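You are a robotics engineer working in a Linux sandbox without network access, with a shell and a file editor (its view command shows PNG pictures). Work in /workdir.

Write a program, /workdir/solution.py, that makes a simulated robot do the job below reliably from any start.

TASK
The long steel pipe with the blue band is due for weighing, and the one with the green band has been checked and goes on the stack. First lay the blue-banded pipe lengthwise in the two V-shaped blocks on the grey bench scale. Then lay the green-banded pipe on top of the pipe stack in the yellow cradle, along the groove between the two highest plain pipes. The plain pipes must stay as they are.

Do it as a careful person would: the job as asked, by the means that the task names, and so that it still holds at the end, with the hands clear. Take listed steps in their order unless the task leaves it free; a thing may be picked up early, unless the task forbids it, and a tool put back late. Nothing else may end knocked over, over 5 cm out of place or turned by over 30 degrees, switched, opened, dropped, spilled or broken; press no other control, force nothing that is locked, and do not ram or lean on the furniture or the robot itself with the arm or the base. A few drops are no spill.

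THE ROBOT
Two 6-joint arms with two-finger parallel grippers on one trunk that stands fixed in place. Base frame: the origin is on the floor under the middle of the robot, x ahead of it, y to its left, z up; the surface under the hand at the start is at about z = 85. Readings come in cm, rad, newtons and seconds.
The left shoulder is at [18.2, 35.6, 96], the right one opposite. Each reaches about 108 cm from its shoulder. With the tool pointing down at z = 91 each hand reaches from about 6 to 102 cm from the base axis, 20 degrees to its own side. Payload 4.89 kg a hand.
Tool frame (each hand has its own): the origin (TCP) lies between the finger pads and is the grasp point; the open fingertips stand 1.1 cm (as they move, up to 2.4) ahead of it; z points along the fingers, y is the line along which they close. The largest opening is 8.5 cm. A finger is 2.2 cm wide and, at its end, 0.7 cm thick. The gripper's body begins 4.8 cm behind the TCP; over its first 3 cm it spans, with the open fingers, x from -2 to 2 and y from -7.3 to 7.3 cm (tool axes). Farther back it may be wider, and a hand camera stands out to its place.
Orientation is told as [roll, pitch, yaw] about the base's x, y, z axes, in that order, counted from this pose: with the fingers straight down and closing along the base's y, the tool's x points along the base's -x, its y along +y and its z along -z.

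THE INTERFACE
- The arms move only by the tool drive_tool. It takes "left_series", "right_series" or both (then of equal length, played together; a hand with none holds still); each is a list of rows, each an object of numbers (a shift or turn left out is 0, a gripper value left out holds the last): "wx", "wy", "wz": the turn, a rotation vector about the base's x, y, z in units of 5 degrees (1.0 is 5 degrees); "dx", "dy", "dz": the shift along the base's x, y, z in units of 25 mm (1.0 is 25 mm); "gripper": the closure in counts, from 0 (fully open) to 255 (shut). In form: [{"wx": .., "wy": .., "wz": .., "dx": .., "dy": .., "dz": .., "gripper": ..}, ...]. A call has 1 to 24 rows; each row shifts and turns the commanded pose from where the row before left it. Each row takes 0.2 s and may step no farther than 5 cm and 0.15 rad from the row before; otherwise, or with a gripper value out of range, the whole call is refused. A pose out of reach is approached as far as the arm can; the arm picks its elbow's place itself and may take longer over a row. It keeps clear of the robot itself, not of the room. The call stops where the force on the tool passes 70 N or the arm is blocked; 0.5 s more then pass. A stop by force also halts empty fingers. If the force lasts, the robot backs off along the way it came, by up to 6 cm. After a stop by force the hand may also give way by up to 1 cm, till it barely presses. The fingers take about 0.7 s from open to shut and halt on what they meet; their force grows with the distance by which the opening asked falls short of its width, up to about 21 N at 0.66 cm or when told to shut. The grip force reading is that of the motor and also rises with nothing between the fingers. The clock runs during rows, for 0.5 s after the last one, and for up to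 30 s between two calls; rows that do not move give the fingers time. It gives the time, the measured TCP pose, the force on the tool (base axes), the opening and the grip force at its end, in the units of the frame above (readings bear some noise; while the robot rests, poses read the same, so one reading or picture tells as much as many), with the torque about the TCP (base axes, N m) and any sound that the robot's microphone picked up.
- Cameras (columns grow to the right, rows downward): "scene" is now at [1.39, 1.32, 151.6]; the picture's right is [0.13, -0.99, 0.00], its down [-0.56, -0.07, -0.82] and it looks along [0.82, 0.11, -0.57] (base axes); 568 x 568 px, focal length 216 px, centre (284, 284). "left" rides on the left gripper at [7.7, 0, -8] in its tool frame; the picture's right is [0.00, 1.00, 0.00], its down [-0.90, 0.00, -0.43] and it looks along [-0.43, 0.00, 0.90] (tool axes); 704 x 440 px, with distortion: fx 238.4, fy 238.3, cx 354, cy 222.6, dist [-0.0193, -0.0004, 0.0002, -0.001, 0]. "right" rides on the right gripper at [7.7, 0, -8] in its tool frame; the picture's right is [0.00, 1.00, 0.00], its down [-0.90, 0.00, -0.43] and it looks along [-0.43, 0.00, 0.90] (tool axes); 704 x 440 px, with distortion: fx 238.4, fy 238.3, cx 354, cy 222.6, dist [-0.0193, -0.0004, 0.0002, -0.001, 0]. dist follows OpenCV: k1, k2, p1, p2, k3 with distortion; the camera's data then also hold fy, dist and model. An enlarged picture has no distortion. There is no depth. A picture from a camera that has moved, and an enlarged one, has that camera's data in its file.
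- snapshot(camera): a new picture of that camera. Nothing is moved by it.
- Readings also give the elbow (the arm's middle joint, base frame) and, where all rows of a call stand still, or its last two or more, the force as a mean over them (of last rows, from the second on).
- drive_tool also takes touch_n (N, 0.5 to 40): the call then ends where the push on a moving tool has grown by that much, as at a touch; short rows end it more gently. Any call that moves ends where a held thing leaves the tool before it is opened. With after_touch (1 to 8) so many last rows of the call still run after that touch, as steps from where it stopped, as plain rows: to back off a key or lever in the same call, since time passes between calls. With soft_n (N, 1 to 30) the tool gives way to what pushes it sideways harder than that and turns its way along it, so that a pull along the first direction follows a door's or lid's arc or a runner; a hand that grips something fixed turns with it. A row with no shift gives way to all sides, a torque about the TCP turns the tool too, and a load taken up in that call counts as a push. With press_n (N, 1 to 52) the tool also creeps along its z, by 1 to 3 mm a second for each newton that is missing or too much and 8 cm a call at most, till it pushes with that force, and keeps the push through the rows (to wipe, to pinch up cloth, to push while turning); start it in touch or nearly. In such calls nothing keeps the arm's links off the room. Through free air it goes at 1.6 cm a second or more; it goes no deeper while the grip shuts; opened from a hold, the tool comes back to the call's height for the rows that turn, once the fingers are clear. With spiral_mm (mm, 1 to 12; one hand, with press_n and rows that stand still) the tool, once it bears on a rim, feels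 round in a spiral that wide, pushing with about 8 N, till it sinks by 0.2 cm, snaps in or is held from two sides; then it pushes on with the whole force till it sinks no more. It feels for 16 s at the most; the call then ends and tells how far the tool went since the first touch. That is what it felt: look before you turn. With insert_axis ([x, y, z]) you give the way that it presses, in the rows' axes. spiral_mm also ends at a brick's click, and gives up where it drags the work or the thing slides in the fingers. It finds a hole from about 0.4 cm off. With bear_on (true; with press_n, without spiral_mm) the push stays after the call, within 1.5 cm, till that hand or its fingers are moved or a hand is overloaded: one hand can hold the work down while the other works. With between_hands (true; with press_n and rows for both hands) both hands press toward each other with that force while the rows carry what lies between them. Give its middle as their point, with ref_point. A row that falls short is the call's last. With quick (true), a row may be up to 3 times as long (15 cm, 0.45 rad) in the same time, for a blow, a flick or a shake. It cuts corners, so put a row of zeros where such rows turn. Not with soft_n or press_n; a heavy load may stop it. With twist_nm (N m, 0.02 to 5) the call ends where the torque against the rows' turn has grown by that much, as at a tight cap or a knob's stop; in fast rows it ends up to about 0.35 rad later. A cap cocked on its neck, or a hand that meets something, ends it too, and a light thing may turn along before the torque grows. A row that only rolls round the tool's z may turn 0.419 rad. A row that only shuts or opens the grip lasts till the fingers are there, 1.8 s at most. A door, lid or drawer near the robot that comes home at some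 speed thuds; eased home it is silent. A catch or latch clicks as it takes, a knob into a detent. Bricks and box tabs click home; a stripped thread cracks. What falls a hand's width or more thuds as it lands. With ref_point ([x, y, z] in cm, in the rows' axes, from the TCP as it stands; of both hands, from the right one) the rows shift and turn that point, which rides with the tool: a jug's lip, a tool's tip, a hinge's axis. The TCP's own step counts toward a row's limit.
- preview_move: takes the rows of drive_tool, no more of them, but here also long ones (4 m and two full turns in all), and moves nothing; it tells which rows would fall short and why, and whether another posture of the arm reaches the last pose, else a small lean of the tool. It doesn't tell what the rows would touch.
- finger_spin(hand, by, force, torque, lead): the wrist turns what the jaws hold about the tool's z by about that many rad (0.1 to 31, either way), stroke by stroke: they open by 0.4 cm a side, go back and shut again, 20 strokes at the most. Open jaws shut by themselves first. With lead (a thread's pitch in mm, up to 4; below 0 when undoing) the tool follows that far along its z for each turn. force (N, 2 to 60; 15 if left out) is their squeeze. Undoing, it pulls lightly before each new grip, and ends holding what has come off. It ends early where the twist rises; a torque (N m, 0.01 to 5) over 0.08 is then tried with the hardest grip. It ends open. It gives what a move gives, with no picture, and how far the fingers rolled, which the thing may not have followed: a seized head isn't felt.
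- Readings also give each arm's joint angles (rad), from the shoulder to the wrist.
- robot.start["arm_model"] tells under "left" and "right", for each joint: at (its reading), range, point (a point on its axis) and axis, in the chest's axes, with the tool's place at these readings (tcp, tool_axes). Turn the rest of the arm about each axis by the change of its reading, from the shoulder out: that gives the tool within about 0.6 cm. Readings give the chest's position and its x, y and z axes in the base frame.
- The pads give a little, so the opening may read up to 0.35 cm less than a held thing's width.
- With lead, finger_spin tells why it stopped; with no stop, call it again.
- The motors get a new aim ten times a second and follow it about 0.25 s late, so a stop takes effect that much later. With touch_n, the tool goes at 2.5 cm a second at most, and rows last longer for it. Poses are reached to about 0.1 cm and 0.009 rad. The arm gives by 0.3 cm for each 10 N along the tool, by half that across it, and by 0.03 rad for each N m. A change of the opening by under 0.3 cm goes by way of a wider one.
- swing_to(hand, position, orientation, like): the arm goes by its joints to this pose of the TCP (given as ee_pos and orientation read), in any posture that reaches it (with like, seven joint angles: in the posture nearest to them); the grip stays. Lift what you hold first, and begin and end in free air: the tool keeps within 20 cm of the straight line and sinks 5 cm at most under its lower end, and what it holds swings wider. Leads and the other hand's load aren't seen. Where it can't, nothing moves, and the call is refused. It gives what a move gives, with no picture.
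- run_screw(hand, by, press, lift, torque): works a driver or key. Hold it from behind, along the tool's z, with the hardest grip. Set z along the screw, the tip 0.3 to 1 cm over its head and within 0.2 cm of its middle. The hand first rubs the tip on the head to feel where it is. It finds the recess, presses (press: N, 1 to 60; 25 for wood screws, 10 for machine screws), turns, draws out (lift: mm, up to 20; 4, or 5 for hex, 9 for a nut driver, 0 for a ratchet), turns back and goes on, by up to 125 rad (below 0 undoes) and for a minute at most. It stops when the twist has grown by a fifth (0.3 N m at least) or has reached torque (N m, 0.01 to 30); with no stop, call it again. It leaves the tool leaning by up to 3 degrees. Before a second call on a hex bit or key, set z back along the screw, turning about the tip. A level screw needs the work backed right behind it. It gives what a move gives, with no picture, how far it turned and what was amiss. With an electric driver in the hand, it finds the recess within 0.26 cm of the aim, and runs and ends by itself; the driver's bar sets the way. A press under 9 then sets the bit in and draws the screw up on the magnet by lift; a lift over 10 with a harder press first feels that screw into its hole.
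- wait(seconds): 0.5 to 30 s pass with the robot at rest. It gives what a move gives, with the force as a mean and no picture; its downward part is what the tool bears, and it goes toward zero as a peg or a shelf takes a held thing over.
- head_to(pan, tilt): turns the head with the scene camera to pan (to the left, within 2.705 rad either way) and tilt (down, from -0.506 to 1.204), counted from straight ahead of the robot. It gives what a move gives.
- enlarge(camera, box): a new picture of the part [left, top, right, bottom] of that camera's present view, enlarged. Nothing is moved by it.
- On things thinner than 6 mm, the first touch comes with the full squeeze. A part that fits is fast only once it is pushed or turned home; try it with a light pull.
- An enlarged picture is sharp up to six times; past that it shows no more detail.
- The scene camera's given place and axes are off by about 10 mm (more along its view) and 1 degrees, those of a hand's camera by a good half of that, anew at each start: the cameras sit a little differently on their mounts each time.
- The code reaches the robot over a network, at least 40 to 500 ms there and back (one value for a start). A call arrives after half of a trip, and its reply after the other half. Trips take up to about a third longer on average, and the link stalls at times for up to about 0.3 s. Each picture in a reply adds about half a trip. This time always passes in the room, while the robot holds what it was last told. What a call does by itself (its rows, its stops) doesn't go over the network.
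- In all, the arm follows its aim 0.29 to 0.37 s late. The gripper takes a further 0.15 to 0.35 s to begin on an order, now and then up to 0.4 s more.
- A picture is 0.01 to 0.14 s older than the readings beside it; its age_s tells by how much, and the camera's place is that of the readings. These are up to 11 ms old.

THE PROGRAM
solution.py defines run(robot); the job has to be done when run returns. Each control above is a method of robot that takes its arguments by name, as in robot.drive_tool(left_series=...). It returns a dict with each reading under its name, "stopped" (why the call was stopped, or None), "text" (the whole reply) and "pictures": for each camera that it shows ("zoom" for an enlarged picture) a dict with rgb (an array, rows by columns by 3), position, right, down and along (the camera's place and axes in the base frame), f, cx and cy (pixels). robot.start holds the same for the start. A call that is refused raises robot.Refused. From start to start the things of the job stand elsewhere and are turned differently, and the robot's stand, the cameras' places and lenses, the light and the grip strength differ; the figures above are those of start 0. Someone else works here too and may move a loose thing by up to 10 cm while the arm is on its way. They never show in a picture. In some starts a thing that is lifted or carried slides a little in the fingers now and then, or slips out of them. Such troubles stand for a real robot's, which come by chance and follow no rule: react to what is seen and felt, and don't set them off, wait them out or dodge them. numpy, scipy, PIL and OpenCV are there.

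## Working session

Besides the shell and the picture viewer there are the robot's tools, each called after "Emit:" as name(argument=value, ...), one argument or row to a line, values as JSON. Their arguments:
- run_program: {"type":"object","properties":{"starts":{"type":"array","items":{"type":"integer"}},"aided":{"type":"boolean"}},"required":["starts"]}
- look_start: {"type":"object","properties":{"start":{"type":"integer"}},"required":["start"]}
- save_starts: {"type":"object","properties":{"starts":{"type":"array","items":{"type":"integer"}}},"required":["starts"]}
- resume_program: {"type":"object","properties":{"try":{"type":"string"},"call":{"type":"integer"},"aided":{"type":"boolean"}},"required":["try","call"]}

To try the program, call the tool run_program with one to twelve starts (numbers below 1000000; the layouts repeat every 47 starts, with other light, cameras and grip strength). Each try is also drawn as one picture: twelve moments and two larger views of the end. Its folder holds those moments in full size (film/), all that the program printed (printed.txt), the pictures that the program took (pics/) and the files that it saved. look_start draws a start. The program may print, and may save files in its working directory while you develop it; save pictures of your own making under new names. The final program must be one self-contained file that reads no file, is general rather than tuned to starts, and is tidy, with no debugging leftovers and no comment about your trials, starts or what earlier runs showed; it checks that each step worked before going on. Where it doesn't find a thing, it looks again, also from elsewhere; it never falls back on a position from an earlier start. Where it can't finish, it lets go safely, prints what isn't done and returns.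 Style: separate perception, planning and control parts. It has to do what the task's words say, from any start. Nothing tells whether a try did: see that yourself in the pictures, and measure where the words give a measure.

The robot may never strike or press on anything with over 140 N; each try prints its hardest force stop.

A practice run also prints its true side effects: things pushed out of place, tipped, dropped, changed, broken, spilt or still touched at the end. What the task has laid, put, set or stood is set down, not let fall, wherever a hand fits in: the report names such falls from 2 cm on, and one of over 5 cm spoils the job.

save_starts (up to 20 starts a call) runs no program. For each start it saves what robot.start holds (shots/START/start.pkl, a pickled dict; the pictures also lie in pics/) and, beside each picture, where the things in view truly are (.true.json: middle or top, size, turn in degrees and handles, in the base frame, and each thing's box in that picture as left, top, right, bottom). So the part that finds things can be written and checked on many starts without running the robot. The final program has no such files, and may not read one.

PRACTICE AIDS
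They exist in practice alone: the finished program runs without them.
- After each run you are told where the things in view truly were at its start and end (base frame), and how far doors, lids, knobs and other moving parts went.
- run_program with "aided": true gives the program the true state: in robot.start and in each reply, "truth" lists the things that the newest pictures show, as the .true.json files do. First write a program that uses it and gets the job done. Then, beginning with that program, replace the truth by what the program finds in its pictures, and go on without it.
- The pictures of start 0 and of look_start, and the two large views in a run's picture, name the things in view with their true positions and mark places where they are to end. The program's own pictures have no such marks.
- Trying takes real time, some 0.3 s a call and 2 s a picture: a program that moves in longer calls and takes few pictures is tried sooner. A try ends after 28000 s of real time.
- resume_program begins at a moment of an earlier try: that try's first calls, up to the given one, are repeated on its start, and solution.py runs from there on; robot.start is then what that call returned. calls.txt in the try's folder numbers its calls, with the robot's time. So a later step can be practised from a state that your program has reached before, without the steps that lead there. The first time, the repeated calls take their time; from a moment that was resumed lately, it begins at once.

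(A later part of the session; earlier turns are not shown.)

```bash
cd /workdir; cat src/10_head.py src/20_view.py
```

```text
"""Lays the blue-banded pipe in the scale's V-blocks, then the green-banded one on the stack.

A pipe is too heavy for a plain pinch. Each hand therefore shuts its jaws on it from above and
turns them about the tool axis until they jam, as a pipe wrench does; the two hands turn opposite
ways, so that their torques cancel. On its way each pipe is set down on the bench once to change
the grip, and where only one arm reaches, that arm slides it along its rest.

Lengths are in cm, angles in rad, forces in N and torques in N m, all in the base frame.
"""
from dataclasses import astuple, dataclass, replace

import cv2
import numpy as np
from scipy.optimize import least_squares
from scipy.spatial.transform import Rotation

HANDS = ("left", "right")
AHEAD, LEFT, UP = np.eye(3)
TOOL_DOWN = np.diag([-1.0, 1.0, -1.0])
DEG = np.pi / 180

CAMERA_PLACE = np.array([7.7, 0.0, -8.0])
CLEAR_SIGHT = 14 * DEG

BENCH_Z = 85.0
PIPE_RADIUS, PIPE_HALF, PIPE_WEIGHT = 3.8, 21.75, 47.0
BAND_STATION, BAND_HALF = 17.7, 1.2


class Trouble(Exception):
    """A step did not work; the job looks again and starts it anew."""


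# ======================================================================================
# Geometry
# ======================================================================================

def dot(a, b):
    return np.sum(a * b, axis=-1)


def norm(a):
    return np.sqrt(dot(a, a))


def unit(a):
    return a / norm(a)[..., None]


def vector(*parts):
    return np.stack(np.broadcast_arrays(*parts), axis=-1).astype(float)


def scaled(amount, direction):
    return np.asarray(amount)[..., None] * direction


def apply(rotation, point):
    return dot(rotation, np.asarray(point)[..., None, :])


def turn(axis, angle):
    """Rotation matrices about the coordinate axis 0, 1 or 2."""
    angle = np.asarray(angle, float)
    i, j = (axis + 1) % 3, (axis + 2) % 3
    matrix = np.zeros(angle.shape + (3, 3))
    matrix[..., axis, axis] = 1
    matrix[..., i, i] = matrix[..., j, j] = np.cos(angle)
    matrix[..., j, i] = np.sin(angle)
    matrix[..., i, j] = -np.sin(angle)
    return matrix


def rotation_vector(matrix):
    return Rotation.from_matrix(matrix).as_rotvec()


def wrap(angle):
    return (angle + np.pi) % (2 * np.pi) - np.pi


def ramp(value, zero, one):
    return np.clip((value - zero) / (one - zero), 0, 1)


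def heading(yaw, rise=0.0):
    return vector(np.cos(yaw) * np.cos(rise), np.sin(yaw) * np.cos(rise), np.sin(rise))


def grid(*spans):
    return vector(*np.meshgrid(*spans, indexing="ij")).reshape(-1, len(spans))


@dataclass
class Pipe:
    """One pipe pose, or an array of them. A station is a distance from the centre along the axis."""
    centre: np.ndarray
    axis: np.ndarray

    def at(self, station):
        return self.centre + scaled(station, self.axis)

    def line(self, stations):
        return self.centre[..., None, :] + scaled(stations, self.axis[..., None, :])

    def frame(self):
        side = unit(np.cross(UP, self.axis))
        return np.stack([self.axis, side, np.cross(self.axis, side)], axis=-1)

    def extent(self):
        return self.centre, self.frame(), np.array([PIPE_HALF, PIPE_RADIUS, PIPE_RADIUS])

    def facing(self, direction):
        return Pipe(self.centre, self.axis if self.axis @ direction >= 0 else -self.axis)


@dataclass
class Frame:
    """Where a fixture stands on the bench, and how it is turned."""
    origin: np.ndarray
    yaw: float

    def world(self, points):
        return self.origin + np.asarray(points, float) @ turn(2, self.yaw).T

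    def local(self, points):
        return (points - self.origin) @ turn(2, self.yaw)

    def boxes(self, extents):
        return [Box(self, *np.reshape(extent, (3, 2)).T) for extent in extents]


@dataclass
class Box:
    frame: Frame
    low: np.ndarray
    high: np.ndarray

    def extent(self):
        return self.frame.world((self.low + self.high) / 2), turn(2, self.frame.yaw), (self.high - self.low) / 2


def minimise(cost, low, high, size=120, rounds=100, seed=0):
    """Differential evolution on a cost that takes one candidate a row."""
    rng = np.random.default_rng(seed)
    low, high = np.array(low, float), np.array(high, float)
    pool = rng.uniform(low, high, (6 * size, len(low)))
    costs = cost(pool)
    keep = np.argsort(costs)[:size]
    pool, costs = pool[keep], costs[keep]
    for _ in range(rounds):
        good = pool[np.argsort(costs)[rng.integers(size // 5, size=size)]]
        spread = pool[rng.permutation(size)] - pool[rng.permutation(size)]
        trial = pool + rng.uniform(0.4, 0.9, (size, 1)) * (good - pool + spread)
        trial = np.clip(np.where(rng.random(pool.shape) < 0.85, trial, pool), low, high)
        trial_costs = cost(trial)
        better = trial_costs < costs
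        pool[better], costs[better] = trial[better], trial_costs[better]
    return pool[np.argmin(costs)], costs.min()


# ======================================================================================
# Perception
# ======================================================================================

class View:
    """One picture, freed of distortion and colour cast, with the place it was taken from."""

    def __init__(self, picture, arm_spheres=()):
        self.given = np.array(picture["position"]), np.c_[picture["right"], picture["down"], picture["along"]]
        self.origin, self.axes = self.given
        self.focal = np.array([picture["f"], picture.get("fy", picture["f"])])
        self.middle = np.array([picture["cx"], picture["cy"]])
        rgb = np.ascontiguousarray(picture["rgb"], np.uint8)
        self.clear = np.ones(rgb.shape[:2], np.uint8)
        if "dist" in picture:
            matrix = np.r_[np.c_[np.diag(self.focal), self.middle], [UP]]
            rgb = cv2.undistort(rgb, matrix, np.array(picture["dist"], float))
            row, column = np.indices(self.clear.shape)
            self.clear[row > self.middle[1] + 34 + 0.7 * np.maximum(np.abs(column - self.middle[0]) - 135, 0)] = 0
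        for spheres in arm_spheres:
            self._hide(spheres)
        self.grey = cv2.cvtColor(rgb, cv2.COLOR_RGB2GRAY)
        self.shade = np.log(self._balanced(rgb.astype(np.float32)) + 0.03)
        self.tones = self._tones()

    def _hide(self, spheres):
        for pixel, depth, radius in zip(*self.project(spheres), Arm.RADII):
            if depth > radius and np.abs(pixel).max() < 3000:
                cv2.circle(self.clear, pixel.astype(int).tolist(), int(1.15 * self.focal[0] * radius / depth), 0, -1)

    def _balanced(self, rgb):
        """Scales the channels so that the prevailing grey, the bench, is 1."""
        spots = grid(np.arange(30, 112, 0.7), np.arange(-95, 95, 0.7), [BENCH_Z])
        seen = (self.sample(self.clear, spots) > 0) & (unit(spots - self.origin)[:, 2] < -0.5)
        pixels = self.sample(rgb, spots[seen]) if seen.sum() > 500 else rgb[self.clear > 0]
        pixels = pixels[(pixels.min(-1) > np.percentile(pixels.min(-1), 50)) & (pixels.max(-1) < 250)]
        tint = unit(np.median(pixels, axis=0))
        for limit in (0.12, 0.06):
            spread = norm(unit(pixels) - tint)
            grey = np.median(pixels[spread <= max(limit, np.percentile(spread, 20))], axis=0)
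            tint = unit(grey)
        return rgb / grey.astype(np.float32)

    def _tones(self):
        """How much each pixel looks like each of the paints and metals that matter."""
        red, green, blue = np.moveaxis(cv2.GaussianBlur(self.shade, (0, 0), 0.7), -1, 0)
        light = (red + green + blue) / 3
        tones = {
            "green": ramp(green - np.maximum(red, blue), 0.2, 0.45),
            "blue": ramp(blue - red, 0.2, 0.5) * ramp(blue - green, 0.1, 0.25),
            "yellow": ramp(np.minimum(red, green) - blue, 0.25, 0.55) * ramp(red - green, 0.55, 0.35),
            "enamel": ramp(green - red, 0.1, 0.22) * ramp(green - blue, 0.0, 0.08),
            "steel": ramp(red - green, -0.01, 0.06) * ramp(red - blue, 0.45, 0.3) * ramp(light, -0.05, -0.4),
        }
        return {name: (tone * self.clear).astype(np.float32) for name, tone in tones.items()}

    def contrast(self, inside, outside):
        """How unlike the picture is on the two sides of supposed edges, from 0 to 1."""
        step = norm(self.sample(self.shade, inside) - self.sample(self.shade, outside))
        return step / (step + 0.4) * self.sample(self.clear, inside) * self.sample(self.clear, outside)

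    def correct(self, mount):
        """Applies the camera's shift and turn on its mount, both in its own axes."""
        origin, axes = self.given
        self.origin, self.axes = origin + axes @ mount[:3], axes @ Rotation.from_rotvec(mount[3:]).as_matrix()
        return self

    def project(self, points):
        local = (points - self.origin) @ self.axes
        return local[..., :2] / np.maximum(local[..., 2:], 1.0) * self.focal + self.middle, local[..., 2]

    def rays(self, pixels):
        flat = (np.asarray(pixels, float) - self.middle) / self.focal
        return unit(vector(flat[..., 0], flat[..., 1], 1) @ self.axes.T)

    def sample(self, layers, points):
        """The layers' values where these points show; nothing where they are hidden or out of view."""
        pixels, depth = self.project(points)
        pixels = np.where(depth[..., None] > 1, pixels, -9).astype(np.float32)
        sheet = np.resize(pixels, (depth.size // 256 + 1, 256, 2))
        values = cv2.remap(layers, sheet, None, cv2.INTER_LINEAR).reshape((-1,) + layers.shape[2:])
        return values[:depth.size].reshape(depth.shape + layers.shape[2:])


def shared_spots(first, second):
    """Pixels of the same spots in two views, tracked in their projections onto the bench."""
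    pitch = 0.2
    corner = (first.origin + second.origin) / 2 * [1, 1, 0] + [-45, -45, BENCH_Z]
    grid = corner + pitch * vector(*np.indices((450, 450))[::-1], 0)
    maps, usable = [], (grid[..., 0] > 28) & (grid[..., 0] < 112)
    for view in (first, second):
        grey = np.log(view.sample(view.grey.astype(np.float32), grid) + 20)
        detail = cv2.GaussianBlur(grey, (0, 0), 1.0) - cv2.GaussianBlur(grey, (0, 0), 6.0)
        detail /= np.sqrt(cv2.GaussianBlur(detail ** 2, (0, 0), 8.0)) + 0.02
        maps.append(np.clip(128 + 50 * detail, 0, 255).astype(np.uint8))
        usable &= (view.sample(view.clear, grid) > 0) & (unit(grid - view.origin)[..., 2] < -0.55)
    spots = cv2.goodFeaturesToTrack(maps[0], 400, 0.02, 8, blockSize=9,
                                    mask=cv2.erode(usable.astype(np.uint8), np.ones((21, 21))))
    if spots is None:
        return np.zeros((0, 2)), np.zeros((0, 2))
    there, _, _ = cv2.calcOpticalFlowPyrLK(maps[0], maps[1], spots, None, winSize=(21, 21), maxLevel=2)
    back, _, _ = cv2.calcOpticalFlowPyrLK(maps[1], maps[0], there, None, winSize=(21, 21), maxLevel=2)
    alike = [np.corrcoef(*(cv2.getRectSubPix(m, (21, 21), p[0].tolist()).ravel() + np.linspace(0, 0.1, 441)
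                           for m, p in zip(maps, pair)))[0, 1] for pair in zip(spots, there)]
    good = (norm(back - spots)[:, 0] < 0.5) & (np.array(alike) > 0.7)
    return tuple(view.project(corner + pitch * vector(*found[good, 0].T, 0))[0]
                 for view, found in ((first, spots), (second, there)))


def find_mount(views):
    """How a hand camera really sits on its mount: the correction that makes its views agree.

    Two sight lines of a spot have to meet, and those of most spots meet on the bench.
    """
    def misses(mount):
        for view in views:
            view.correct(mount)
        parts = []
        for first, second, (first_pixels, second_pixels) in pairs:
            a, b = (view.origin + scaled((BENCH_Z - view.origin[2]) / ray[:, 2], ray)
                    for view, ray in ((first, first.rays(first_pixels)), (second, second.rays(second_pixels))))
            parallax = unit((a - first.origin) / (a - first.origin)[:, 2:] - (a - second.origin) / (a - second.origin)[:, 2:])
            parts.append(vector(np.cross(parallax, a - b)[:, 2], dot(parallax, a - b)))
        return np.concatenate(parts).ravel()

    mount, usual = np.zeros(6), np.array([0.6] * 3 + [0.6 * DEG] * 3)
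    for scales in ((0.5, 0.15), (0.1, 0.05)):
        pairs = [(first, second, shared_spots(first.correct(mount), second.correct(mount)))
                 for i, first in enumerate(views) for second in views[:i]]
        for scale in scales:
            mount = least_squares(lambda guess: np.r_[misses(guess), 0.03 * guess / usual], mount,
                                  loss="cauchy", f_scale=scale, x_scale=usual).x
    return mount, np.count_nonzero(norm(misses(mount).reshape(-1, 2)) < 0.1)
```

```bash
cd /workdir; cat src/60_body.py src/65_hold.py
```

```text
# ======================================================================================
# Control
# ======================================================================================

class Body:
    """The robot's readings and its plain moves."""

    def __init__(self, robot):
        self.robot, self.state = robot, robot.start
        self.arms = {hand: Arm(hand, robot.start) for hand in HANDS}

    def read(self, hand, name):
        return np.array(self.state[f"{hand}_{name}"], float)

    def pose(self, hand):
        return self.read(hand, "ee_pos"), Rotation.from_euler("xyz", self.read(hand, "orientation")).as_matrix() @ TOOL_DOWN

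    def joints(self, hand):
        return np.delete(self.read(hand, "joint angles"), 2)

    def force(self, hand):
        return self.read(hand, "force")

    def spheres(self, hand):
        return self.arms[hand].place(self.joints(hand))[2]

    def send(self, steps, gripper=None, **options):
        """Plays, for each hand, rows of shift and turn; tells whether all of them ran in full."""
        for first in range(0, len(next(iter(steps.values()))), 24):
            series = {}
            for hand, rows in steps.items():
                units = rows[first:first + 24] / ([2.5] * 3 + [5 * DEG] * 3)
                series[f"{hand}_series"] = [dict(zip(("dx", "dy", "dz", "wx", "wy", "wz"), row)) for row in units.tolist()]
                if gripper is not None:
                    series[f"{hand}_series"][0]["gripper"] = gripper
            try:
                self.state = self.robot.drive_tool(**series, **options)
            except self.robot.Refused as refusal:
                raise Trouble(f"a move was refused ({refusal})") from refusal
            trace(self, steps, gripper, options)
            if self.state["stopped"] or "out of reach" in self.state["text"]:
                return False
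        return True

    def nudge(self, shifts=None, turns=None, count=2, rest=0, **options):
        """Shifts and turns hands in a few equal rows, then rests for some more."""
        shifts, turns, none = shifts or {}, turns or {}, np.zeros(3)
        share = np.r_[np.full(count, 1 / count), np.zeros(rest)][:, None]
        return self.send({hand: share * np.r_[shifts.get(hand, none), turns.get(hand, none)]
                          for hand in {**shifts, **turns}}, **options)

    def follow(self, poses_at, speed, spin, rest=0, **options):
        """Runs along poses_at(progress), from 0 to 1, with a soft start and end, at cm and rad a row."""
        def rows(progress):
            return {hand: np.c_[np.diff(points, axis=0), rotation_vector(axes[1:] @ np.swapaxes(axes[:-1], 1, 2))]
                    for hand, (points, axes) in poses_at(progress).items()}

        fine = np.linspace(0, 1, 201)
        effort = np.max([np.maximum(norm(r[:, :3]) / speed, norm(r[:, 3:]) / spin) for r in rows(fine).values()], axis=0)
        spent = np.r_[0, np.cumsum(effort + 1e-9)]
        count = int(np.ceil(spent[-1])) + 2
        pace = np.r_[np.minimum(np.minimum(np.arange(1, count + 1), np.arange(count, 0, -1)), 3), np.zeros(rest)]
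        return self.send(rows(np.interp(np.r_[0, np.cumsum(pace)] / pace.sum() * spent[-1], spent, fine)), **options)

    def go_straight(self, goals, speed=3.0, **options):
        """Takes hands along straight lines to (point, axes)."""
        starts = {hand: self.pose(hand) for hand in goals}

        def poses_at(progress):
            poses = {}
            for hand, (point, axes) in starts.items():
                turns = Rotation.from_rotvec(scaled(progress, rotation_vector(goals[hand][1] @ axes.T)))
                poses[hand] = point + scaled(progress, goals[hand][0] - point), turns.as_matrix() @ axes
            return poses

        return self.follow(poses_at, speed, 0.1, **options)

    def travel(self, room, goal):
        """Takes arms round what is in the room to the given joint angles."""
        route = plan_route(self.arms, room, {hand: self.joints(hand) for hand in HANDS}, goal)
        if route is None:
            raise Trouble("there is no free way for the arms")

        def poses_at(progress):
            return {hand: self.arms[hand].place(vector(*(np.interp(progress, np.linspace(0, 1, 4), column)
                                                         for column in corners.T)))[:2]
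                    for hand, corners in route.items()}

        if not self.follow(poses_at, 4.2, 0.125, rest=2):
            raise Trouble("an arm was stopped on its way")



class Hold:
    """One hand, or both, taking a pipe, leading it and leaving it."""

    def __init__(self, body, move):
        self.body, self.grips, self.corners = body, move.grips, move.corners.copy()
        self.torque = 2.9 if len(self.grips) == 2 else 1.8
        self.turned = dict.fromkeys(self.grips, 0.0)
        self.course, self.seats, self.passed = self.corners[0], {}, []

    def standoff(self):
        return {hand: grip.pose(self.corners[0], back=STANDOFF) for hand, grip in self.grips.items()}

    def tool_z(self, hand):
        return self.body.pose(hand)[1][:, 2]

    def holders(self):
        return [hand for hand in self.grips if 6.5 < self.body.read(hand, "opening") and self.turned[hand]]

    def weight(self):
        return -sum(self.body.force(hand)[2] for hand in self.grips)

    def imbalance(self):
        """How far along the pipe its weight acts from where its centre is thought to be."""
        pipe = pipe_on(self.course)
        moment = sum(np.cross(self.body.pose(hand)[0] - pipe.centre, self.body.force(hand))
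                     + 100 * self.body.read(hand, "wrist_torque") for hand in self.grips)
        return moment @ np.cross(UP, pipe.axis) / PIPE_WEIGHT

    # ---- taking ----

    def take(self):
        if not self.body.go_straight(self.standoff(), rest=2, gripper=0):
            raise Trouble("the hands did not get over the pipe")
        for hand in self.grips:
            self._straddle(hand)
        self.body.nudge(dict.fromkeys(self.grips, np.zeros(3)), count=5, gripper=255)
        if not all(6.9 < self.body.read(hand, "opening") < 8.2 for hand in self.grips):
            raise Trouble("the jaws did not shut on the pipe")
        for _ in range(3):
            across = {hand: self.body.pose(hand)[1][:, 1] for hand in self.grips}
            pushes = {hand: self.body.force(hand) @ across[hand] for hand in self.grips}
            if max(map(abs, pushes.values())) < 4:
                break
            self.body.nudge({hand: 0.015 * pushes[hand] * across[hand] for hand in self.grips}, count=1, rest=2)
        self._anchor()
        self._twist(dict.fromkeys(self.grips, (14 + 2.2 * self.torque) * DEG), count=6)
        if not self._tighten(8):
            raise Trouble("the jaws did not jam on the pipe")

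    def _straddle(self, hand):
        """Lowers the open hand till its palm touches, edging aside where a finger meets the pipe's flank."""
        body, before = self.body, np.inf
        seat, axes = self.grips[hand].pose(self.corners[0])
        for _ in range(7):
            left = (seat - body.pose(hand)[0]) @ axes[:, 2]
            strides = np.r_[np.full(int(max(left - 1.0, 0) / 0.5), 0.5), np.full(21, 0.17)]
            if body.send({hand: scaled(strides, np.r_[axes[:, 2], 0, 0, 0])}, touch_n=6):
                raise Trouble("the hand found no pipe")
            left, sideways = (seat - body.pose(hand)[0]) @ axes[:, 2], body.force(hand) @ axes[:, 1]
            if left < 0.4 or left < 1.4 and abs(left - before) < 0.2:
                pressed = max(-body.force(hand) @ axes[:, 2], 0)
                body.nudge({hand: -(0.15 + 0.005 * pressed) * axes[:, 2]}, count=1, rest=2)
                return
            aside, before = 0.45 if left > 1.4 else 0.2, left
            body.nudge({hand: aside * np.sign(sideways) * axes[:, 1] - 0.4 * axes[:, 2]})
        raise Trouble("the fingers did not get round the pipe")

    def _anchor(self):
        """Takes the pipe's place from where the hands have found it, and notes where they sit on it."""
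        start, points = self.corners[0], {hand: self.body.pose(hand)[0] for hand in self.grips}
        misses = [points[hand] + 0.15 * self.tool_z(hand) - grip.pose(start)[0] for hand, grip in self.grips.items()]
        stations = [grip.station for grip in self.grips.values()]
        slope = (misses[0] - misses[-1]) / (stations[0] - stations[-1]) if len(stations) == 2 else np.zeros(3)
        pipe = pipe_on(start)
        shift = course_of(Pipe(pipe.centre + misses[0] - stations[0] * slope, unit(pipe.axis + slope))) - start
        shift[3] = wrap(shift[3])
        self.corners[:len(stations)] += shift
        self.seats = {hand: (point - start[:3]) @ course_axes(start) for hand, point in points.items()}

    def _twist(self, angles, count=1):
        turns = {hand: angle * np.sign(self.grips[hand].twist) * self.tool_z(hand) for hand, angle in angles.items()}
        self.body.nudge(turns=turns, count=count, rest=2)
        for hand, angle in angles.items():
            self.turned[hand] += angle

    def _lack(self, hand):
        return self.torque + np.sign(self.grips[hand].twist) * self.body.read(hand, "wrist_torque") @ self.tool_z(hand)

    def _tighten(self, tries, slack=0.7):
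        """Turns each hand on, or back, till its jaws jam with about the wanted torque."""
        for _ in range(tries):
            lacks = {hand: self._lack(hand) for hand in self.grips}
            if all(-1 - slack < lack < slack for lack in lacks.values()):
                return True
            self._twist({hand: DEG * np.clip(lack * (1.6 if lack > 0 else 0.25), -1.5, 2.8) for hand, lack in lacks.items()})
        return False

    # ---- leading ----

    def _poses(self, course):
        axes = course_axes(course)
        return {hand: (course[..., :3] + apply(axes, seat), axes) for hand, seat in self.seats.items()}

    def _misses(self, course):
        return {hand: point - self.body.pose(hand)[0] for hand, (point, _) in self._poses(course).items()}

    def _lead(self, there, speed, rest=0):
        """Leads the pipe on to a course.

        A jolt, as from a pipe that slides in the fingers, stops the arms and slackens the jam: they
        tighten it and go on. Two stops at one place mean that something is in the way.
        """
        stops = []
        while True:
            here = self.course
            ran = self.body.follow(lambda progress: self._poses(here + scaled(progress, there - here)), speed, 0.1, rest)
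            way = np.linspace(here, there, 200)
            self.course = there if ran else way[np.argmin(sum(dot(miss, miss) for miss in self._misses(way).values()))]
            self._tighten(2, 1.2 if ran else 0.7)
            if len(self.holders()) < len(self.grips):
                raise Trouble("the pipe slipped out of a hand")
            if ran:
                return
            if len(stops) > 3 or stops and norm(self.course[:3] - stops[-1]) < 3:
                raise Trouble("the pipe's way is blocked")
            stops.append(self.course[:3])
            self._meet(0.6)

    def _meet(self, within):
        """Makes up for the arms' sag, so that the pipe lies as planned."""
        axis = pipe_on(self.course).axis
        shifts = {hand: np.clip(miss - (miss @ axis) * axis, -1.5, 1.5) for hand, miss in self._misses(self.course).items()}
        if max(map(norm, shifts.values())) > within:
            self.body.nudge(shifts)

    @staticmethod
    def _raised(low, high, height):
        return low + (high - low) * min(height / (high[2] - low[2]), 1)

    def carry(self):
        """Tries the pipe's weight just off its rest, then brings it to its berth."""
        self.passed = [self.corners[0], self._raised(*self.corners[:2], 3.0)]
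        self._lead(self.passed[-1], 0.8, rest=2)
        log('  LIFT', self.weight(), self.imbalance())
        if abs(self.weight() - PIPE_WEIGHT) > 15 or abs(self.imbalance()) > 4:
            raise Trouble("the pipe does not hang as it should")
        self._meet(0.5)
        for corner in self.corners[1:-1]:
            if norm(corner[:3] - self.course[:3]) > 0.7:
                self._lead(corner, 3.5)
                self.passed.append(corner)
        self._lay(self.corners[-1])

    def _lay(self, berth):
        self._meet(0.4)
        self._lead(self._raised(berth, self.course, 1.8), 1.2, rest=2)
        if not self.settle(3.3):
            raise Trouble("the pipe found no support")
        self.course, self.passed = berth, []

    def slide(self):
        """Leads a pipe that stays on its rest, in short strides."""
        for corner in self.corners[1:]:
            for there in np.linspace(self.course, corner, int(norm(corner[:3] - self.course[:3]) / 5) + 2)[1:]:
                self._lead(there, 0.6, rest=2)
                self._tighten(2)
                if abs(sum(self.body.force(hand) for hand in self.grips) @ pipe_on(self.course).axis) > 42:
                    raise Trouble("the pipe sticks")
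        way = unit(self.corners[-1, :3] - self.corners[-2, :3])
        self.body.nudge({hand: np.clip(miss @ way + 0.2, 0, 1.5) * way for hand, miss in self._misses(self.course).items()}, rest=2)
        self.settle(1.5)

    # ---- leaving ----

    def settle(self, depth, stride=0.6):
        """Gives way to the forces, and sinks, till the pipe's rest has taken it over."""
        axis, hands = pipe_on(self.course).axis, self.holders()
        floors = {hand: self.body.pose(hand)[0][2] - depth for hand in hands}
        for _ in range(int(7 + depth / stride)):
            pushes = {hand: self.body.force(hand) - 0.6 * (self.body.force(hand) @ axis) * axis for hand in hands}
            if not hands or max(map(norm, pushes.values())) < 7 and self.weight() < 8:
                return True
            if any(self.body.pose(hand)[0][2] < floors[hand] for hand in hands):
                return False
            hanging = self.weight() > 20 * len(hands)
            gains = np.array([0.012, 0.012, 0.1 * stride if hanging else 0.04 * stride])
            self.body.nudge({hand: np.clip(gains * push, -stride, stride) for hand, push in pushes.items()}, count=1, rest=2)
        return self.weight() < 25

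    def put_down(self):
        """Takes the pipe back the way it came if both hands hold it, else lowers it onto what is below."""
        try:
            if self.passed and len(self.holders()) == 2:
                for corner in self.passed[:0:-1]:
                    self._lead(corner, 2.5)
                return self._lay(self.passed[0])
        except Trouble as trouble:
            print(f"Putting the pipe down where it is: {trouble}.")
        self.settle(26, 1.6)

    def leave(self):
        """Turns back, opens and draws the hands away."""
        if self.holders():
            self._twist({hand: -min(self.turned[hand], JAM_ANGLE + 3 * DEG) for hand in self.holders()}, count=4)
        self.body.nudge(dict.fromkeys(self.grips, np.zeros(3)), count=5, gripper=0)
        self.body.nudge({hand: -STANDOFF * self.tool_z(hand) for hand in self.grips}, count=7, rest=2)
```

```bash
cd /workdir; cat src/70_eyes.py src/80_job.py
```

```text
class Eyes:
    """Takes the hand cameras to where they see things, and finds the things."""

    PARKED = np.array([-0.9, -0.3, 1.5, 1.2, 1.571, -0.9])
    BLIND_ROOM = Room(trunk=BASE.boxes(TRUNK_BOXES), bench=BASE.boxes(BENCH_BOXES + [(45, 130, -90, 90, 80, 116)]))
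    SURVEY_TARGETS = {"left": (68, 36, 97), "right": (70, -38, 88)}
    SURVEY_WAYS = [((0.75, 0, -1), 0), ((0.1, 0.55, -1), 1.4), ((-0.1, 0, -1), 0), ((0.1, -0.55, -1), -1.4)]

    def __init__(self, body):
        self.body = body
        self.mounts = dict.fromkeys(HANDS, np.zeros(6))

    def snap(self, hand):
        picture = self.body.robot.snapshot(camera=hand)["pictures"][hand]
        links = len(Arm.LINK_RADII)
        spheres = [self.body.spheres(arm)[:links if arm == hand else None] for arm in HANDS]
        keep(hand, picture, spheres)
        return View(picture, spheres).correct(self.mounts[hand])

    def aim(self, room, hand, goal, target, direction, distance, yaws):
        """Joint angles for a look, given where the other arm is or is going."""
        other = HANDS[hand == "left"]
        spheres = self.body.arms[other].place(goal.get(other, self.body.joints(other)))[2]
        return plan_look(self.body.arms[hand], room, self.body.joints(hand), spheres,
                         np.array(target, float), unit(np.array(direction, float)), distance, yaws)

    def survey(self, room, shift=(0, 0, 0), distance=46):
        """Views of each half of the bench from four sides; they also tell how the cameras sit."""
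        views = {hand: [] for hand in HANDS}
        for direction, yaw in self.SURVEY_WAYS:
            goal = {}
            for hand in reversed(HANDS):
                mirror = self.body.arms[hand].mirror
                joints = self.aim(room, hand, goal, self.SURVEY_TARGETS[hand] + mirror * shift,
                                  mirror * direction, distance, [mirror[1] * yaw])
                goal.update({} if joints is None else {hand: joints})
            self.body.travel(room, goal)
            for hand in goal:
                views[hand].append(self.snap(hand))
        for hand in HANDS:
            if not self.mounts[hand].any():
                mount, spots = find_mount(views[hand])
                self.mounts[hand] = mount * (spots > 30)
                log('mount', hand, mount[:3], mount[3:] / DEG, spots)
            for view in views[hand]:
                view.correct(self.mounts[hand])
        return views

    def look(self, room, target, yaw, distance=34):
        """Two views, from either side, of something that lies along that yaw."""
        hand = "left" if target[1] > 22 else "right"
        goal, views = {HANDS[hand == "left"]: self.PARKED}, []
        for side in (0.4, -0.4):
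            joints = self.aim(room, hand, goal, target, side * heading(yaw + np.pi / 2) + 0.1 * AHEAD - UP,
                              distance, [yaw + np.pi / 2, yaw - np.pi / 2])
            if joints is not None:
                self.body.travel(room, {**goal, hand: joints})
                goal = {}
                views.append(self.snap(hand))
        return views


# ======================================================================================
# The job
# ======================================================================================

def seat_in(pipe, line):
    """How far a pipe lies short of a line's centre, if it lies in that line."""
    ends = (pipe.line(np.array([-12.0, 12.0])) - line.centre) @ line.frame()
    return -ends[:, 0].mean() if (np.abs(ends) < [30, 1.4, 1.9]).all() else None


def rested(pipe, lines):
    """The pipe at the exact height of the level rest it is seen to lie on: one of some lines, or the bench."""
    heights = [line.centre[2] for line in lines if seat_in(pipe, line) is not None]
    if np.abs(pipe.line(np.array([-12.0, 12.0]))[:, 2] - BENCH_Z - PIPE_RADIUS).max() < 1.0:
        heights.append(BENCH_Z + PIPE_RADIUS)
    return Pipe(np.r_[pipe.centre[:2], heights[0]], unit(pipe.axis * [1, 1, 0])) if heights else pipe


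class Job:
    def __init__(self, robot):
        self.body = Body(robot)
        self.eyes = Eyes(self.body)
        self.scale = self.gauge = self.cradle = None
        self.pipes = {"blue": None, "green": None}
        self.lost = None

    def room(self, without=None):
        if None in (self.scale, self.gauge, self.cradle):
            return Eyes.BLIND_ROOM
        pipes = [pipe for colour, pipe in self.pipes.items() if colour != without]
        return furnish(self.scale, self.gauge, self.cradle).changed(pipes=pipes)

    def groove(self):
        return Pipe(self.cradle.world([0, 0, GROOVE_Z]), heading(self.cradle.yaw))

    def in_gauge(self):
        return Pipe(self.gauge.world([2, 0, GAUGE_Z]), heading(self.gauge.yaw))

    def vees(self):
        """The blue pipe's place: the middle of the V-blocks, or as near to it as things beyond the scale allow."""
        shorts = np.arange(0, 7.1, 0.25)
        poses = Pipe(self.scale.world(vector(-shorts, 0, VEE_Z)), np.tile(heading(self.scale.yaw), (len(shorts), 1)))
        free = Room(gauge=self.room().parts["gauge"]).pipe_gaps(poses).min(-1) > 0.5
        return Pipe(poses.centre[np.argmax(free)], poses.axis[0])

    def spot(self, x=47.0):
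        return np.array([x, (self.gauge.origin[1] + self.cradle.origin[1]) / 2 - 3, BENCH_Z + PIPE_RADIUS])

    def find_fixtures(self):
        """Surveys the bench, from new places each time, till no fixture is missing; gives the last views."""
        for shift, distance in (((0, 0, 0), 46), ((-16, -10, 0), 50), ((10, 0, 0), 55)):
            views = self.eyes.survey(Eyes.BLIND_ROOM, shift, distance)
            self.scale = self.scale or SCALE_LOOKS.find(views["right"], (35, 115), (-80, -10), 0.55)
            self.gauge = self.gauge or GAUGE_LOOKS.find(views["right"], (55, 105), (-55, 5), 0.5)
            self.cradle = self.cradle or CRADLE_LOOKS.find(views["left"], (55, 105), (15, 75), 0.2)
            report(self)
            if None not in (self.scale, self.gauge, self.cradle):
                return views
        raise Trouble("the scale, the gauge or the cradle was not found")

    def find_all(self):
        views = self.find_fixtures()
        for colour, hand, likely in (("blue", "left", self.groove()), ("green", "right", self.in_gauge())):
            self.pipes[colour] = find_pipe(views[hand], colour, likely) or self.search(colour, likely)
            report(self, colour)
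        return True

    def search(self, colour, likely):
        """Looks for a pipe from high up: first where it is likely to be, then over the rest of the bench."""
        other, views = self.pipes["blue" if colour == "green" else "green"], []
        room = self.room(colour).changed(unknown=BASE.boxes([(35, 110, -70, 60, 80, 108)]))
        for x, y in (likely.centre[:2], likely.centre[:2], (52, 0), (60, -45), (62, 42), (85, -10), (85, -50), (38, -25)):
            views += self.eyes.look(room, np.array([x, y, 92.0]), np.pi / 4 * len(views), 48)
            pipe = find_pipe(views, colour, likely, other)
            log('SEARCH', len(views), pipe and pipe.centre)
            if pipe is not None:
                return pipe
        raise Trouble(f"the {colour} pipe was not found")

    def see_pipe(self, colour):
        """Looks at a pipe from near by, and again if it proves to lie elsewhere."""
        other = self.pipes["blue" if colour == "green" else "green"]
        for attempt in range(3):
            likely = self.pipes[colour]
            if self.lost == colour:
                likely = self.pipes[colour] = self.search(colour, likely)
            views = self.eyes.look(self.room(), likely.centre, course_of(likely)[3] + 0.3 * attempt, 34 + 3 * attempt)
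            pipe = find_pipe(views, colour, likely, other)
            self.pipes[colour], self.lost = (likely, colour) if pipe is None else (pipe, None)
            report(self, colour)
            if pipe is not None and norm(pipe.centre - likely.centre) < 8:
                self.pipes[colour] = rested(pipe, [self.groove(), self.in_gauge(), self.vees()])
                return self.pipes[colour]
        raise Trouble(f"the {colour} pipe was not found")

    def see_scale(self):
        for _ in range(2):
            if self.scale is None:
                self.find_fixtures()
            x, y, _ = self.scale.origin
            views = self.eyes.look(self.room(), self.scale.world([-2, -6, 90]), self.scale.yaw)
            self.scale = SCALE_LOOKS.find(views, (x - 14, x + 14), (y - 14, y + 14), 0.55)
            report(self, 'scale')
            if self.scale is not None:
                return
        raise Trouble("the scale was not found")

    def perform(self, colour, move):
        log_move(colour, move)
        if not move.doable():
            raise Trouble(f"the arms cannot get at the {colour} pipe")
        hold, arms = Hold(self.body, move), self.body.arms
        goal = {hand: arms[hand].solve(*pose)[0] for hand, pose in hold.standoff().items()}
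        self.body.travel(self.room(), {**dict.fromkeys(HANDS, Eyes.PARKED), **goal})
        try:
            hold.take()
            if len(move.grips) == 2:
                hold.carry()
            else:
                hold.slide()
        except Trouble:
            self.lost = colour
            hold.put_down()
            raise
        finally:
            self.pipes[colour] = pipe_on(hold.course)
            hold.leave()

    def plan_carry(self, colour, *berths, keep_free=()):
        """A carry into the first berth that will do; a pipe that points at the robot is tried both ways round."""
        pipe = self.pipes[colour].facing([self.pipes[colour].centre[1] / 40, 1, 0])
        room = self.room(colour).changed(free=keep_free)
        axes = [pipe.axis] if abs(pipe.axis[1]) > 0.5 or abs(pipe.centre[1]) > 18 else [pipe.axis, -pipe.axis]
        return first_sound(plan_carry(self.body.arms, room, Pipe(pipe.centre, axis), berth) for berth in berths for axis in axes)

    def slide(self, colour, hand, corners, **options):
        self.perform(colour, plan_slide(self.body.arms, self.room(colour), hand, np.array(corners), **options))

    def slide_in_line(self, colour, hand, line, short, to_short):
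        self.slide(colour, hand, [course_of(Pipe(line.at(-s), line.axis)) for s in (short, to_short)])

    def on_bench(self, colour):
        pipe = self.pipes[colour]
        return pipe.centre[2] < BENCH_Z + PIPE_RADIUS + 1 and abs(pipe.axis[1]) > 0.7 and abs(pipe.centre[1] - self.spot()[1]) < 18

    def green_in_way(self):
        vees = self.vees()
        places = Pipe(np.array([vees.centre, vees.at(-8), self.spot()]), np.array([vees.axis, vees.axis, LEFT]))
        return Room(green=[self.pipes["green"]]).pipe_gaps(places).min() < 4

    def park_green(self):
        """Lays the green pipe on the bench, beyond the blue one's spot."""
        self.see_pipe("green")
        keep_free = [] if self.on_bench("blue") else [Pipe(self.spot(), LEFT)]
        self.perform("green", self.plan_carry("green", bench_berth(self.spot(self.cradle.origin[0] - 3)), keep_free=keep_free))
        self.see_pipe("green")

    def advance_blue(self):
        """Does the next step with the blue pipe; True once it lies in the V-blocks."""
        if self.lost == "green" or self.green_in_way() and not self.on_bench("green"):
            self.park_green()
        if self.lost == "blue":
            self.see_pipe("blue")
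        if self.pipes["blue"].centre[1] < 25:
            self.see_scale()
        pipe, vees = self.see_pipe("blue"), self.vees()
        in_vees, in_groove = seat_in(pipe, vees), seat_in(pipe, self.groove())
        near_vee = (self.scale.world([NEAR_VEE, 0, VEE_Z]) - pipe.centre) @ pipe.facing(vees.axis).frame()
        if in_vees is not None and abs(in_vees) < 1.2:
            return True
        if in_vees is not None and abs(in_vees) < 10:
            self.slide_in_line("blue", "right", vees, in_vees, 0)
        elif norm(near_vee[1:]) < 1.5 and 0 < near_vee[0] < PIPE_HALF and abs(pipe.axis @ vees.axis) > 0.9:
            self.slide("blue", "right", plan_ramp(pipe.facing(vees.axis), self.scale, vees), stations=(-19, -14), best_station=-18)
        elif in_groove is not None and in_groove < OVERHANG - 2:
            self.slide_in_line("blue", "left", self.groove(), in_groove, OVERHANG)
        elif self.on_bench("blue"):
            move = self.plan_carry("blue", vee_berth(self.scale), ramp_berth(self.scale))
            if not move.doable() and not self.on_bench("green"):
                self.park_green()
            else:
                self.perform("blue", move if move.doable() else self.plan_carry("blue", bench_berth(self.spot())))
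        else:
            self.perform("blue", self.plan_carry("blue", bench_berth(self.spot())))
        return False

    def advance_green(self):
        """Does the next step with the green pipe; True once it lies on the stack."""
        in_groove = seat_in(self.see_pipe("green"), self.groove())
        if in_groove is not None and abs(in_groove) < 1.2:
            return True
        if in_groove is not None:
            self.slide_in_line("green", "left", self.groove(), in_groove, 0)
        else:
            move = self.plan_carry("green", groove_berth(self.cradle)) if self.on_bench("green") else None
            self.perform("green", move if move and move.doable() else self.plan_carry("green", bench_berth(self.spot())))
        return False

    def repeat(self, step):
        """Does a step again and again till it reports its aim reached; gives up after some troubles."""
        troubles = 0
        for _ in range(18):
            try:
                if step():
                    return
            except Trouble as trouble:
                log('TROUBLE', trouble)
                troubles += 1
                if troubles > 4:
                    raise
                print(f"Looking again: {trouble}.")
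        raise Trouble("the steps did not lead to the end")

    def rest(self):
        try:
            self.body.travel(self.room(), dict.fromkeys(HANDS, Eyes.PARKED))
        except Trouble as trouble:
            print(f"The arms stay where they are: {trouble}.")


def run(robot):
    job = Job(robot)
    steps = [(job.find_all, "neither pipe has been laid"),
             (job.advance_blue, "the blue pipe is not on the scale and the green one is not on the stack"),
             (job.advance_green, "the green pipe is not on the stack"),
             (job.advance_blue, "the blue pipe was not seen to lie on the scale at the end")]
    for step, undone in steps:
        try:
            job.repeat(step)
        except Trouble as trouble:
            print(f"Not done: {undone}, because {trouble}.")
            break
    else:
        print("Done: the blue pipe lies in the scale's V-blocks and the green one on the stack.")
    job.rest()
```

```bash
cd /workdir; cat src/25_find.py src/30_arm.py
```

```text
def peaks(places, scores, count, apart):
    """The best places, each some way from the others."""
    found = []
    while len(found) < count and scores.max() > 0:
        found.append(places[np.argmax(scores)])
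        scores = np.where(norm(places - found[-1]) < apart, 0, scores)
    return found


def pipe_match(view, pipe, colour):
    """How well pipe poses, band ahead, agree with a view: for the band, the steel and the outline."""
    side, top = (pipe.frame()[:, None, :, i] for i in (1, 2))
    axis = pipe.axis[:, None]
    offset = (view.origin - pipe.centre)[:, None]
    bearing = np.arctan2(dot(offset, top), dot(offset, side))
    horizon = np.arccos(PIPE_RADIUS / np.maximum(np.hypot(dot(offset, top), dot(offset, side)), 5))

    def skin(stations, shares, radius=PIPE_RADIUS):
        stations, shares = grid(stations, shares).T
        angle = bearing + shares * horizon
        return pipe.line(stations) + radius * (scaled(np.cos(angle), side) + scaled(np.sin(angle), top))

    def tone(name, stations):
        return view.sample(view.tones[name], skin(stations, [-0.75, -0.4, 0, 0.4, 0.75])).mean(-1)

    band = tone(colour, BAND_STATION + np.array([-0.8, 0, 0.8])) - tone(colour, BAND_STATION + np.array([-1.7, 1.7]))
    steel = tone("steel", np.r_[np.linspace(-21, 15, 8), 20.5])
    flanks = [skin(np.linspace(-20, 20, 11), [-1, 1], PIPE_RADIUS + step) for step in (-0.3, 0.3)]
    edges = view.contrast(*flanks).mean(-1)
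    for sign in (-1, 1):
        open_end = sign * dot(offset, axis) > PIPE_HALF
        rim = skin([sign * PIPE_HALF], np.linspace(-0.7, 0.7, 5))
        rim = np.where(open_end[..., None], 2 * pipe.line([sign * PIPE_HALF]) - rim, rim)
        sight = unit(rim - view.origin)
        outwards = 0.3 * unit(axis - scaled(dot(axis, sight), sight))
        edges += 0.2 * view.contrast(rim - outwards, rim + outwards).mean(-1)
    return vector(band, steel, edges)


def find_pipe(views, colour, likely, other=None):
    """The pipe with this band, its axis pointing to the band; None unless two views show it well."""
    def pipes(rows):
        axis = heading(rows[:, 3], rows[:, 4])
        return Pipe(rows[:, :3] - BAND_STATION * axis, axis)

    def cost(rows):
        pipe = pipes(rows)
        sunk = shortfall(pipe.centre[:, 2] - PIPE_HALF * np.abs(pipe.axis[:, 2]), BENCH_Z + PIPE_RADIUS - 0.8)
        merged = shortfall(Room(other=[other]).gaps(pipe.line(np.linspace(-18, 18, 7)), PIPE_RADIUS), -1).max(-1)
        return sunk + merged - sum(pipe_match(view, pipe, colour) for view in views) @ [1.5, 0.7, 2.0]

    def fit(seed, reach, rounds):
        return minimise(cost, np.subtract(seed, reach), np.add(seed, reach), size=40, rounds=rounds)

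    spots = grid(np.arange(20, 120, 2.0), np.arange(-80, 80, 2.0), np.arange(89, 116, 2.0))
    votes = sum(view.sample(cv2.blur(view.tones[colour], (9, 9)), spots) for view in views)
    fits = [fit([*seed, 0, 0], [5, 5, 5, np.pi, 0.4], 25) for seed in peaks(spots, votes, 4, 7.0)]
    for axis in (likely.axis, -likely.axis):
        seed = [*likely.centre + BAND_STATION * axis, np.arctan2(axis[1], axis[0]), np.arcsin(axis[2])]
        fits.append(fit(seed, [3, 3, 1.5, 0.1, 0.05], 20))
    pipe = pipes(fit(min(fits, key=lambda found: found[1])[0], [1.5, 1.5, 1.5, 0.1, 0.1], 40)[0][None])
    band, steel, edges = np.sort(np.concatenate([pipe_match(view, pipe, colour) for view in views]).T)
    find_pipe.last = band, steel, edges
    return Pipe(pipe.centre[0], pipe.axis[0]) if band[-1] > 0.55 and steel[-2] > 0.35 and edges[-2] > 0.25 else None


class Pattern:
    """A fixture's looks in its own frame: patches of some paint, and straight edges."""

    def __init__(self, patches, edges):
        self.patches = [(tone, weight, np.array(points, float)) for tone, weight, points in patches]
        points = np.concatenate([np.linspace(first, last, 8)[1:-1] for first, last in edges])
        across = np.repeat([0.3 * unit(np.cross(UP, np.subtract(last, first))) for first, last in edges], 6, axis=0)
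        self.edges = points - across, points + across

    def match(self, view, rows, blur=1):
        """The agreement of the paint and, in a sharp view, of the edges at rows of x, y and yaw."""
        def placed(points):
            return rows[:, None] * [1, 1, 0] + points @ turn(2, -rows[:, 2])

        paint = sum(weight * view.sample(cv2.blur(view.tones[tone], (blur, blur)) if blur > 1 else view.tones[tone],
                                         placed(points)).mean(-1) for tone, weight, points in self.patches)
        return vector(paint, view.contrast(*map(placed, self.edges)).mean(-1) if blur == 1 else 0)

    def find(self, views, xs, ys, least):
        places = grid(np.arange(*xs, 1.25), np.arange(*ys, 1.25), np.linspace(-0.36, 0.36, 9))
        votes = np.concatenate([sum(self.match(view, part, 5)[:, 0] for view in views)
                                for part in np.array_split(places, 4)])
        reach = np.array([4, 4, 0.4])
        fits = [minimise(lambda rows: -sum(self.match(view, rows) for view in views) @ [1.0, 2.0],
                         seed - reach, seed + reach, size=40, rounds=35) for seed in peaks(places, votes, 2, 4.0)]
        if not fits:
            return None
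        best = min(fits, key=lambda fit: fit[1])[0]
        paint, edges = np.concatenate([self.match(view, best[None]) for view in views]).T
        self.last = paint, edges
        return Frame(best * [1, 1, 0], best[2]) if paint.max() > least and edges.max() > 0.15 else None


def outline(x0, x1, y0, y1, z):
    corners = [(x0, y0, z), (x1, y0, z), (x1, y1, z), (x0, y1, z)]
    return list(zip(corners, corners[1:] + corners[:1]))


def disc(x, y, z, radius):
    return np.array([x, y, z]) + radius * heading(np.arange(6) * np.pi / 3)


SCALE_LOOKS = Pattern(
    patches=[("yellow", 0.5, disc(-14.5, -12.5, 89.8, 0.9)), ("yellow", -0.5, disc(-14.5, -12.5, 89.8, 1.9)),
             ("green", 0.5, disc(-14.5, -16.5, 89.8, 0.9)), ("green", -0.5, disc(-14.5, -16.5, 89.8, 1.9))],
    edges=outline(-11.5, 13.5, -19, 6, 90.2))
GAUGE_LOOKS = Pattern(
    patches=[("enamel", 1.0, grid(np.linspace(-24, 30, 7), [-4.3, 4.3], [87])),
             ("enamel", -0.7, grid([-24, -16, -8, 12, 20, 28], [-7.5, 7.5], [86])),
             ("green", 0.4, disc(1.5, -7.5, 88.5, 0.4))],
    edges=outline(-25, 33, -5.3, 5.3, 87))
CRADLE_LOOKS = Pattern(
    patches=[("yellow", 1.0, grid([-15.7, -12.3, 12.3, 15.7], [-18.7, -17.2, 17.2, 18.7], [85.5])),
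             ("yellow", -1.0, grid([-17.5, -10.5, 10.5, 17.5], [-18.7, 18.7], [85.5]))],
    edges=[edge for x in (-14, 14) for y in (-1, 1) for edge in outline(x - 2.5, x + 2.5, 16.8 * y, 19.5 * y, 85.5)[1:]])

# ======================================================================================
# Planning: the arms and the room they have
# ======================================================================================

class Arm:
    """Closed-form kinematics of one arm, elbow up, and the spheres that wrap it."""

    UPPER, FORE, SHOULDER_OFFSET, WRIST_OFFSET, WRIST, TOOL = 42.5, 39.2, 13.8, 13.4, 10.0, 24.2
    LINK_RADII = [8.0, 7.0, 6.0, 6.0, 7.0, 6.0, 4.8, 4.8, 4.8, 5.5, 5.5, 6.0, 6.0]
    GRIPPER = np.array([[0, 0, -18.5, 4.5], [0, 0, -13.5, 4.2], [0, 0, -9.0, 3.9], [7.9, 0, -8.6, 2.6],
                        [0, 5.3, -7.0, 2.2], [0, -5.3, -7.0, 2.2], [0, 5.5, -4.3, 2.0], [0, -5.5, -4.3, 2.0],
                        [0, 4.8, -1.3, 1.2], [0, -4.8, -1.3, 1.2]]
                       + [[x, y, 0.7, 0.45] for x in (-0.7, 0.7) for y in (-4.6, 4.6)])
    RADII = np.r_[LINK_RADII, GRIPPER[:, 3]]
    INNER, OUTER, COARSE = slice(0, 5), slice(11, 19), slice(1, 21)

    def __init__(self, hand, start):
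        model = start["arm_model"][hand]
        self.mirror = np.array([1.0, 1.0 if hand == "right" else -1.0, 1.0])
        self.base = (np.array(model["point"][0]) + start["chest position"]) * self.mirror
        self.low, self.high = np.delete(model["range"], 2, axis=0).T

    def solve(self, point, axes):
        """Joint angles for tool poses, and how far (about cm) these lie inside the arm's reach."""
        axes = axes * np.outer(self.mirror, self.mirror)
        x, z = axes[..., 0], axes[..., 2]
        wrist = point * self.mirror - self.TOOL * z - self.base
        radius = np.hypot(wrist[..., 0], wrist[..., 1])
        q1 = np.arctan2(wrist[..., 1], wrist[..., 0]) - np.arcsin(np.minimum(self.WRIST_OFFSET / radius, 1))
        out, side = heading(q1), heading(q1 + np.pi / 2)
        q5 = np.arccos(np.clip(dot(z, side), -1, 1))
        droop = np.arctan2(-dot(z, out), -z[..., 2])
        link = heading(q1, -droop)
        far, high = dot(wrist - self.WRIST * link, out), (wrist - self.WRIST * link)[..., 2]
        span = np.hypot(far, high)
        bend = np.clip((span ** 2 - self.UPPER ** 2 - self.FORE ** 2) / (2 * self.UPPER * self.FORE), -1, 1)
        q3 = np.arccos(bend)
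        q2 = np.arctan2(far, high) - np.arctan2(self.FORE * np.sin(q3), self.UPPER + self.FORE * bend)
        q4 = (q2 + q3 - droop - self.low[3]) % (2 * np.pi) + self.low[3]
        q6 = np.arctan2(-dot(x, np.cross(z, link)), -dot(x, link))
        joints = vector(q1, q2, q3, q4, q5, q6)
        to_stops = np.minimum(joints - self.low, self.high - joints)
        to_stops[..., 2] = self.high[2] - q3
        slack = vector(self.UPPER + self.FORE - span, 15 * to_stops.min(-1),
                       radius - self.WRIST_OFFSET - 4, 15 * (np.sin(q5) - 0.3))
        return joints, slack.min(-1)

    def place(self, joints):
        """Tool point, tool axes and sphere centres at these joint angles."""
        q1, q2, q3, q4, q5, q6 = np.moveaxis(joints, -1, 0)
        side = heading(q1 + np.pi / 2)
        elbow = self.base + self.UPPER * heading(q1, np.pi / 2 - q2)
        first = elbow + self.FORE * heading(q1, np.pi / 2 - q2 - q3)
        link = heading(q1, q4 - q2 - q3)
        second = first + self.WRIST_OFFSET * side
        third = second + self.WRIST * link
        z = scaled(np.sin(q5), heading(q1, q4 - q2 - q3 - np.pi / 2)) + scaled(np.cos(q5), side)
        x = -scaled(np.cos(q6), link) - scaled(np.sin(q6), np.cross(z, link))
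        axes = np.stack([x, np.cross(z, x), z], axis=-1) * np.outer(self.mirror, self.mirror)
        point = (third + self.TOOL * z) * self.mirror
        links = [self.base + 0 * side]
        links += [self.base + self.SHOULDER_OFFSET * side + t * (elbow - self.base) for t in (0, 0.33, 0.67, 1)]
        links += [elbow + t * (first - elbow) for t in (0, 0.25, 0.5, 0.75, 1)]
        links += [(first + second) / 2, second, third]
        gripper = point[..., None, :] + self.GRIPPER[:, :3] @ np.swapaxes(axes, -1, -2)
        return point, axes, np.concatenate([np.stack(links, axis=-2) * self.mirror, gripper], axis=-2)


def gap_between(spheres, others, part=Arm.COARSE, other_part=Arm.COARSE):
    """The least gap between some spheres of one arm and some of another, or of the same one."""
    a, b = spheres[..., part, :].astype(np.float32), others[..., other_part, :].astype(np.float32)
    squares = dot(a, a)[..., None] + dot(b, b)[..., None, :] - 2 * a @ np.swapaxes(b, -1, -2)
    gaps = np.sqrt(np.maximum(squares, 0)) - np.float32(Arm.RADII[part, None] + Arm.RADII[other_part])
    return gaps.min(axis=(-1, -2))


class Room:
    """What the arms and a carried pipe keep clear of: named lists of boxes and pipes."""

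    FAR = 6.0

    def __init__(self, **parts):
        self.parts = parts
        self.things = [thing for part in parts.values() for thing in part if thing is not None]

    def changed(self, **parts):
        return Room(**{**self.parts, **parts})

    def gaps(self, centres, radii):
        """The gap of each sphere to the nearest thing, up to FAR."""
        shape = centres.shape[:-1]
        radii = np.broadcast_to(radii, shape).astype(np.float32).ravel()
        points = np.ascontiguousarray(centres.reshape(-1, 3).T, np.float32)
        low, high = points - radii - self.FAR, points + radii + self.FAR
        gaps = np.full(len(radii), self.FAR, np.float32)
        for thing in self.things:
            middle, axes, half = thing.extent()
            least, most = np.float32([middle - np.abs(axes) @ half, middle + np.abs(axes) @ half])
            near = np.flatnonzero((low[2] < most[2]) & (low[1] < most[1]) & (high[1] > least[1])
                                  & (low[0] < most[0]) & (high[0] > least[0]))
            local = np.abs(axes.T @ (points[:, near] - middle[:, None]))
            if isinstance(thing, Pipe):
                local, half = np.array([local[0], np.hypot(local[1], local[2])]), half[:2]
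            beyond = local - half[:, None]
            distance = np.sqrt((np.maximum(beyond, 0) ** 2).sum(0)) + np.minimum(beyond.max(0), 0)
            gaps[near] = np.minimum(gaps[near], distance - radii[near])
        return gaps.reshape(shape)

    def arm_gaps(self, spheres):
        """The least gaps of an arm to each part of the room, and to itself."""
        to_parts = [Room(part=part).gaps(spheres[..., 2:, :], Arm.RADII[2:]).min(-1) for part in self.parts.values()]
        return np.array(to_parts + [gap_between(spheres, spheres, Arm.INNER, Arm.OUTER)])

    def pipe_gaps(self, pipe):
        """The gaps at points all over a pipe: along its length and round both rims."""
        ring = PIPE_RADIUS * np.roll(heading(np.arange(8) * np.pi / 4), 1, axis=-1)
        points = np.r_[scaled(np.linspace(-18, 18, 13), AHEAD), ring + PIPE_HALF * AHEAD, ring - PIPE_HALF * AHEAD]
        return self.gaps(pipe.centre[..., None, :] + points @ np.swapaxes(pipe.frame(), -1, -2),
                         np.r_[np.full(13, PIPE_RADIUS), np.zeros(16)])
```

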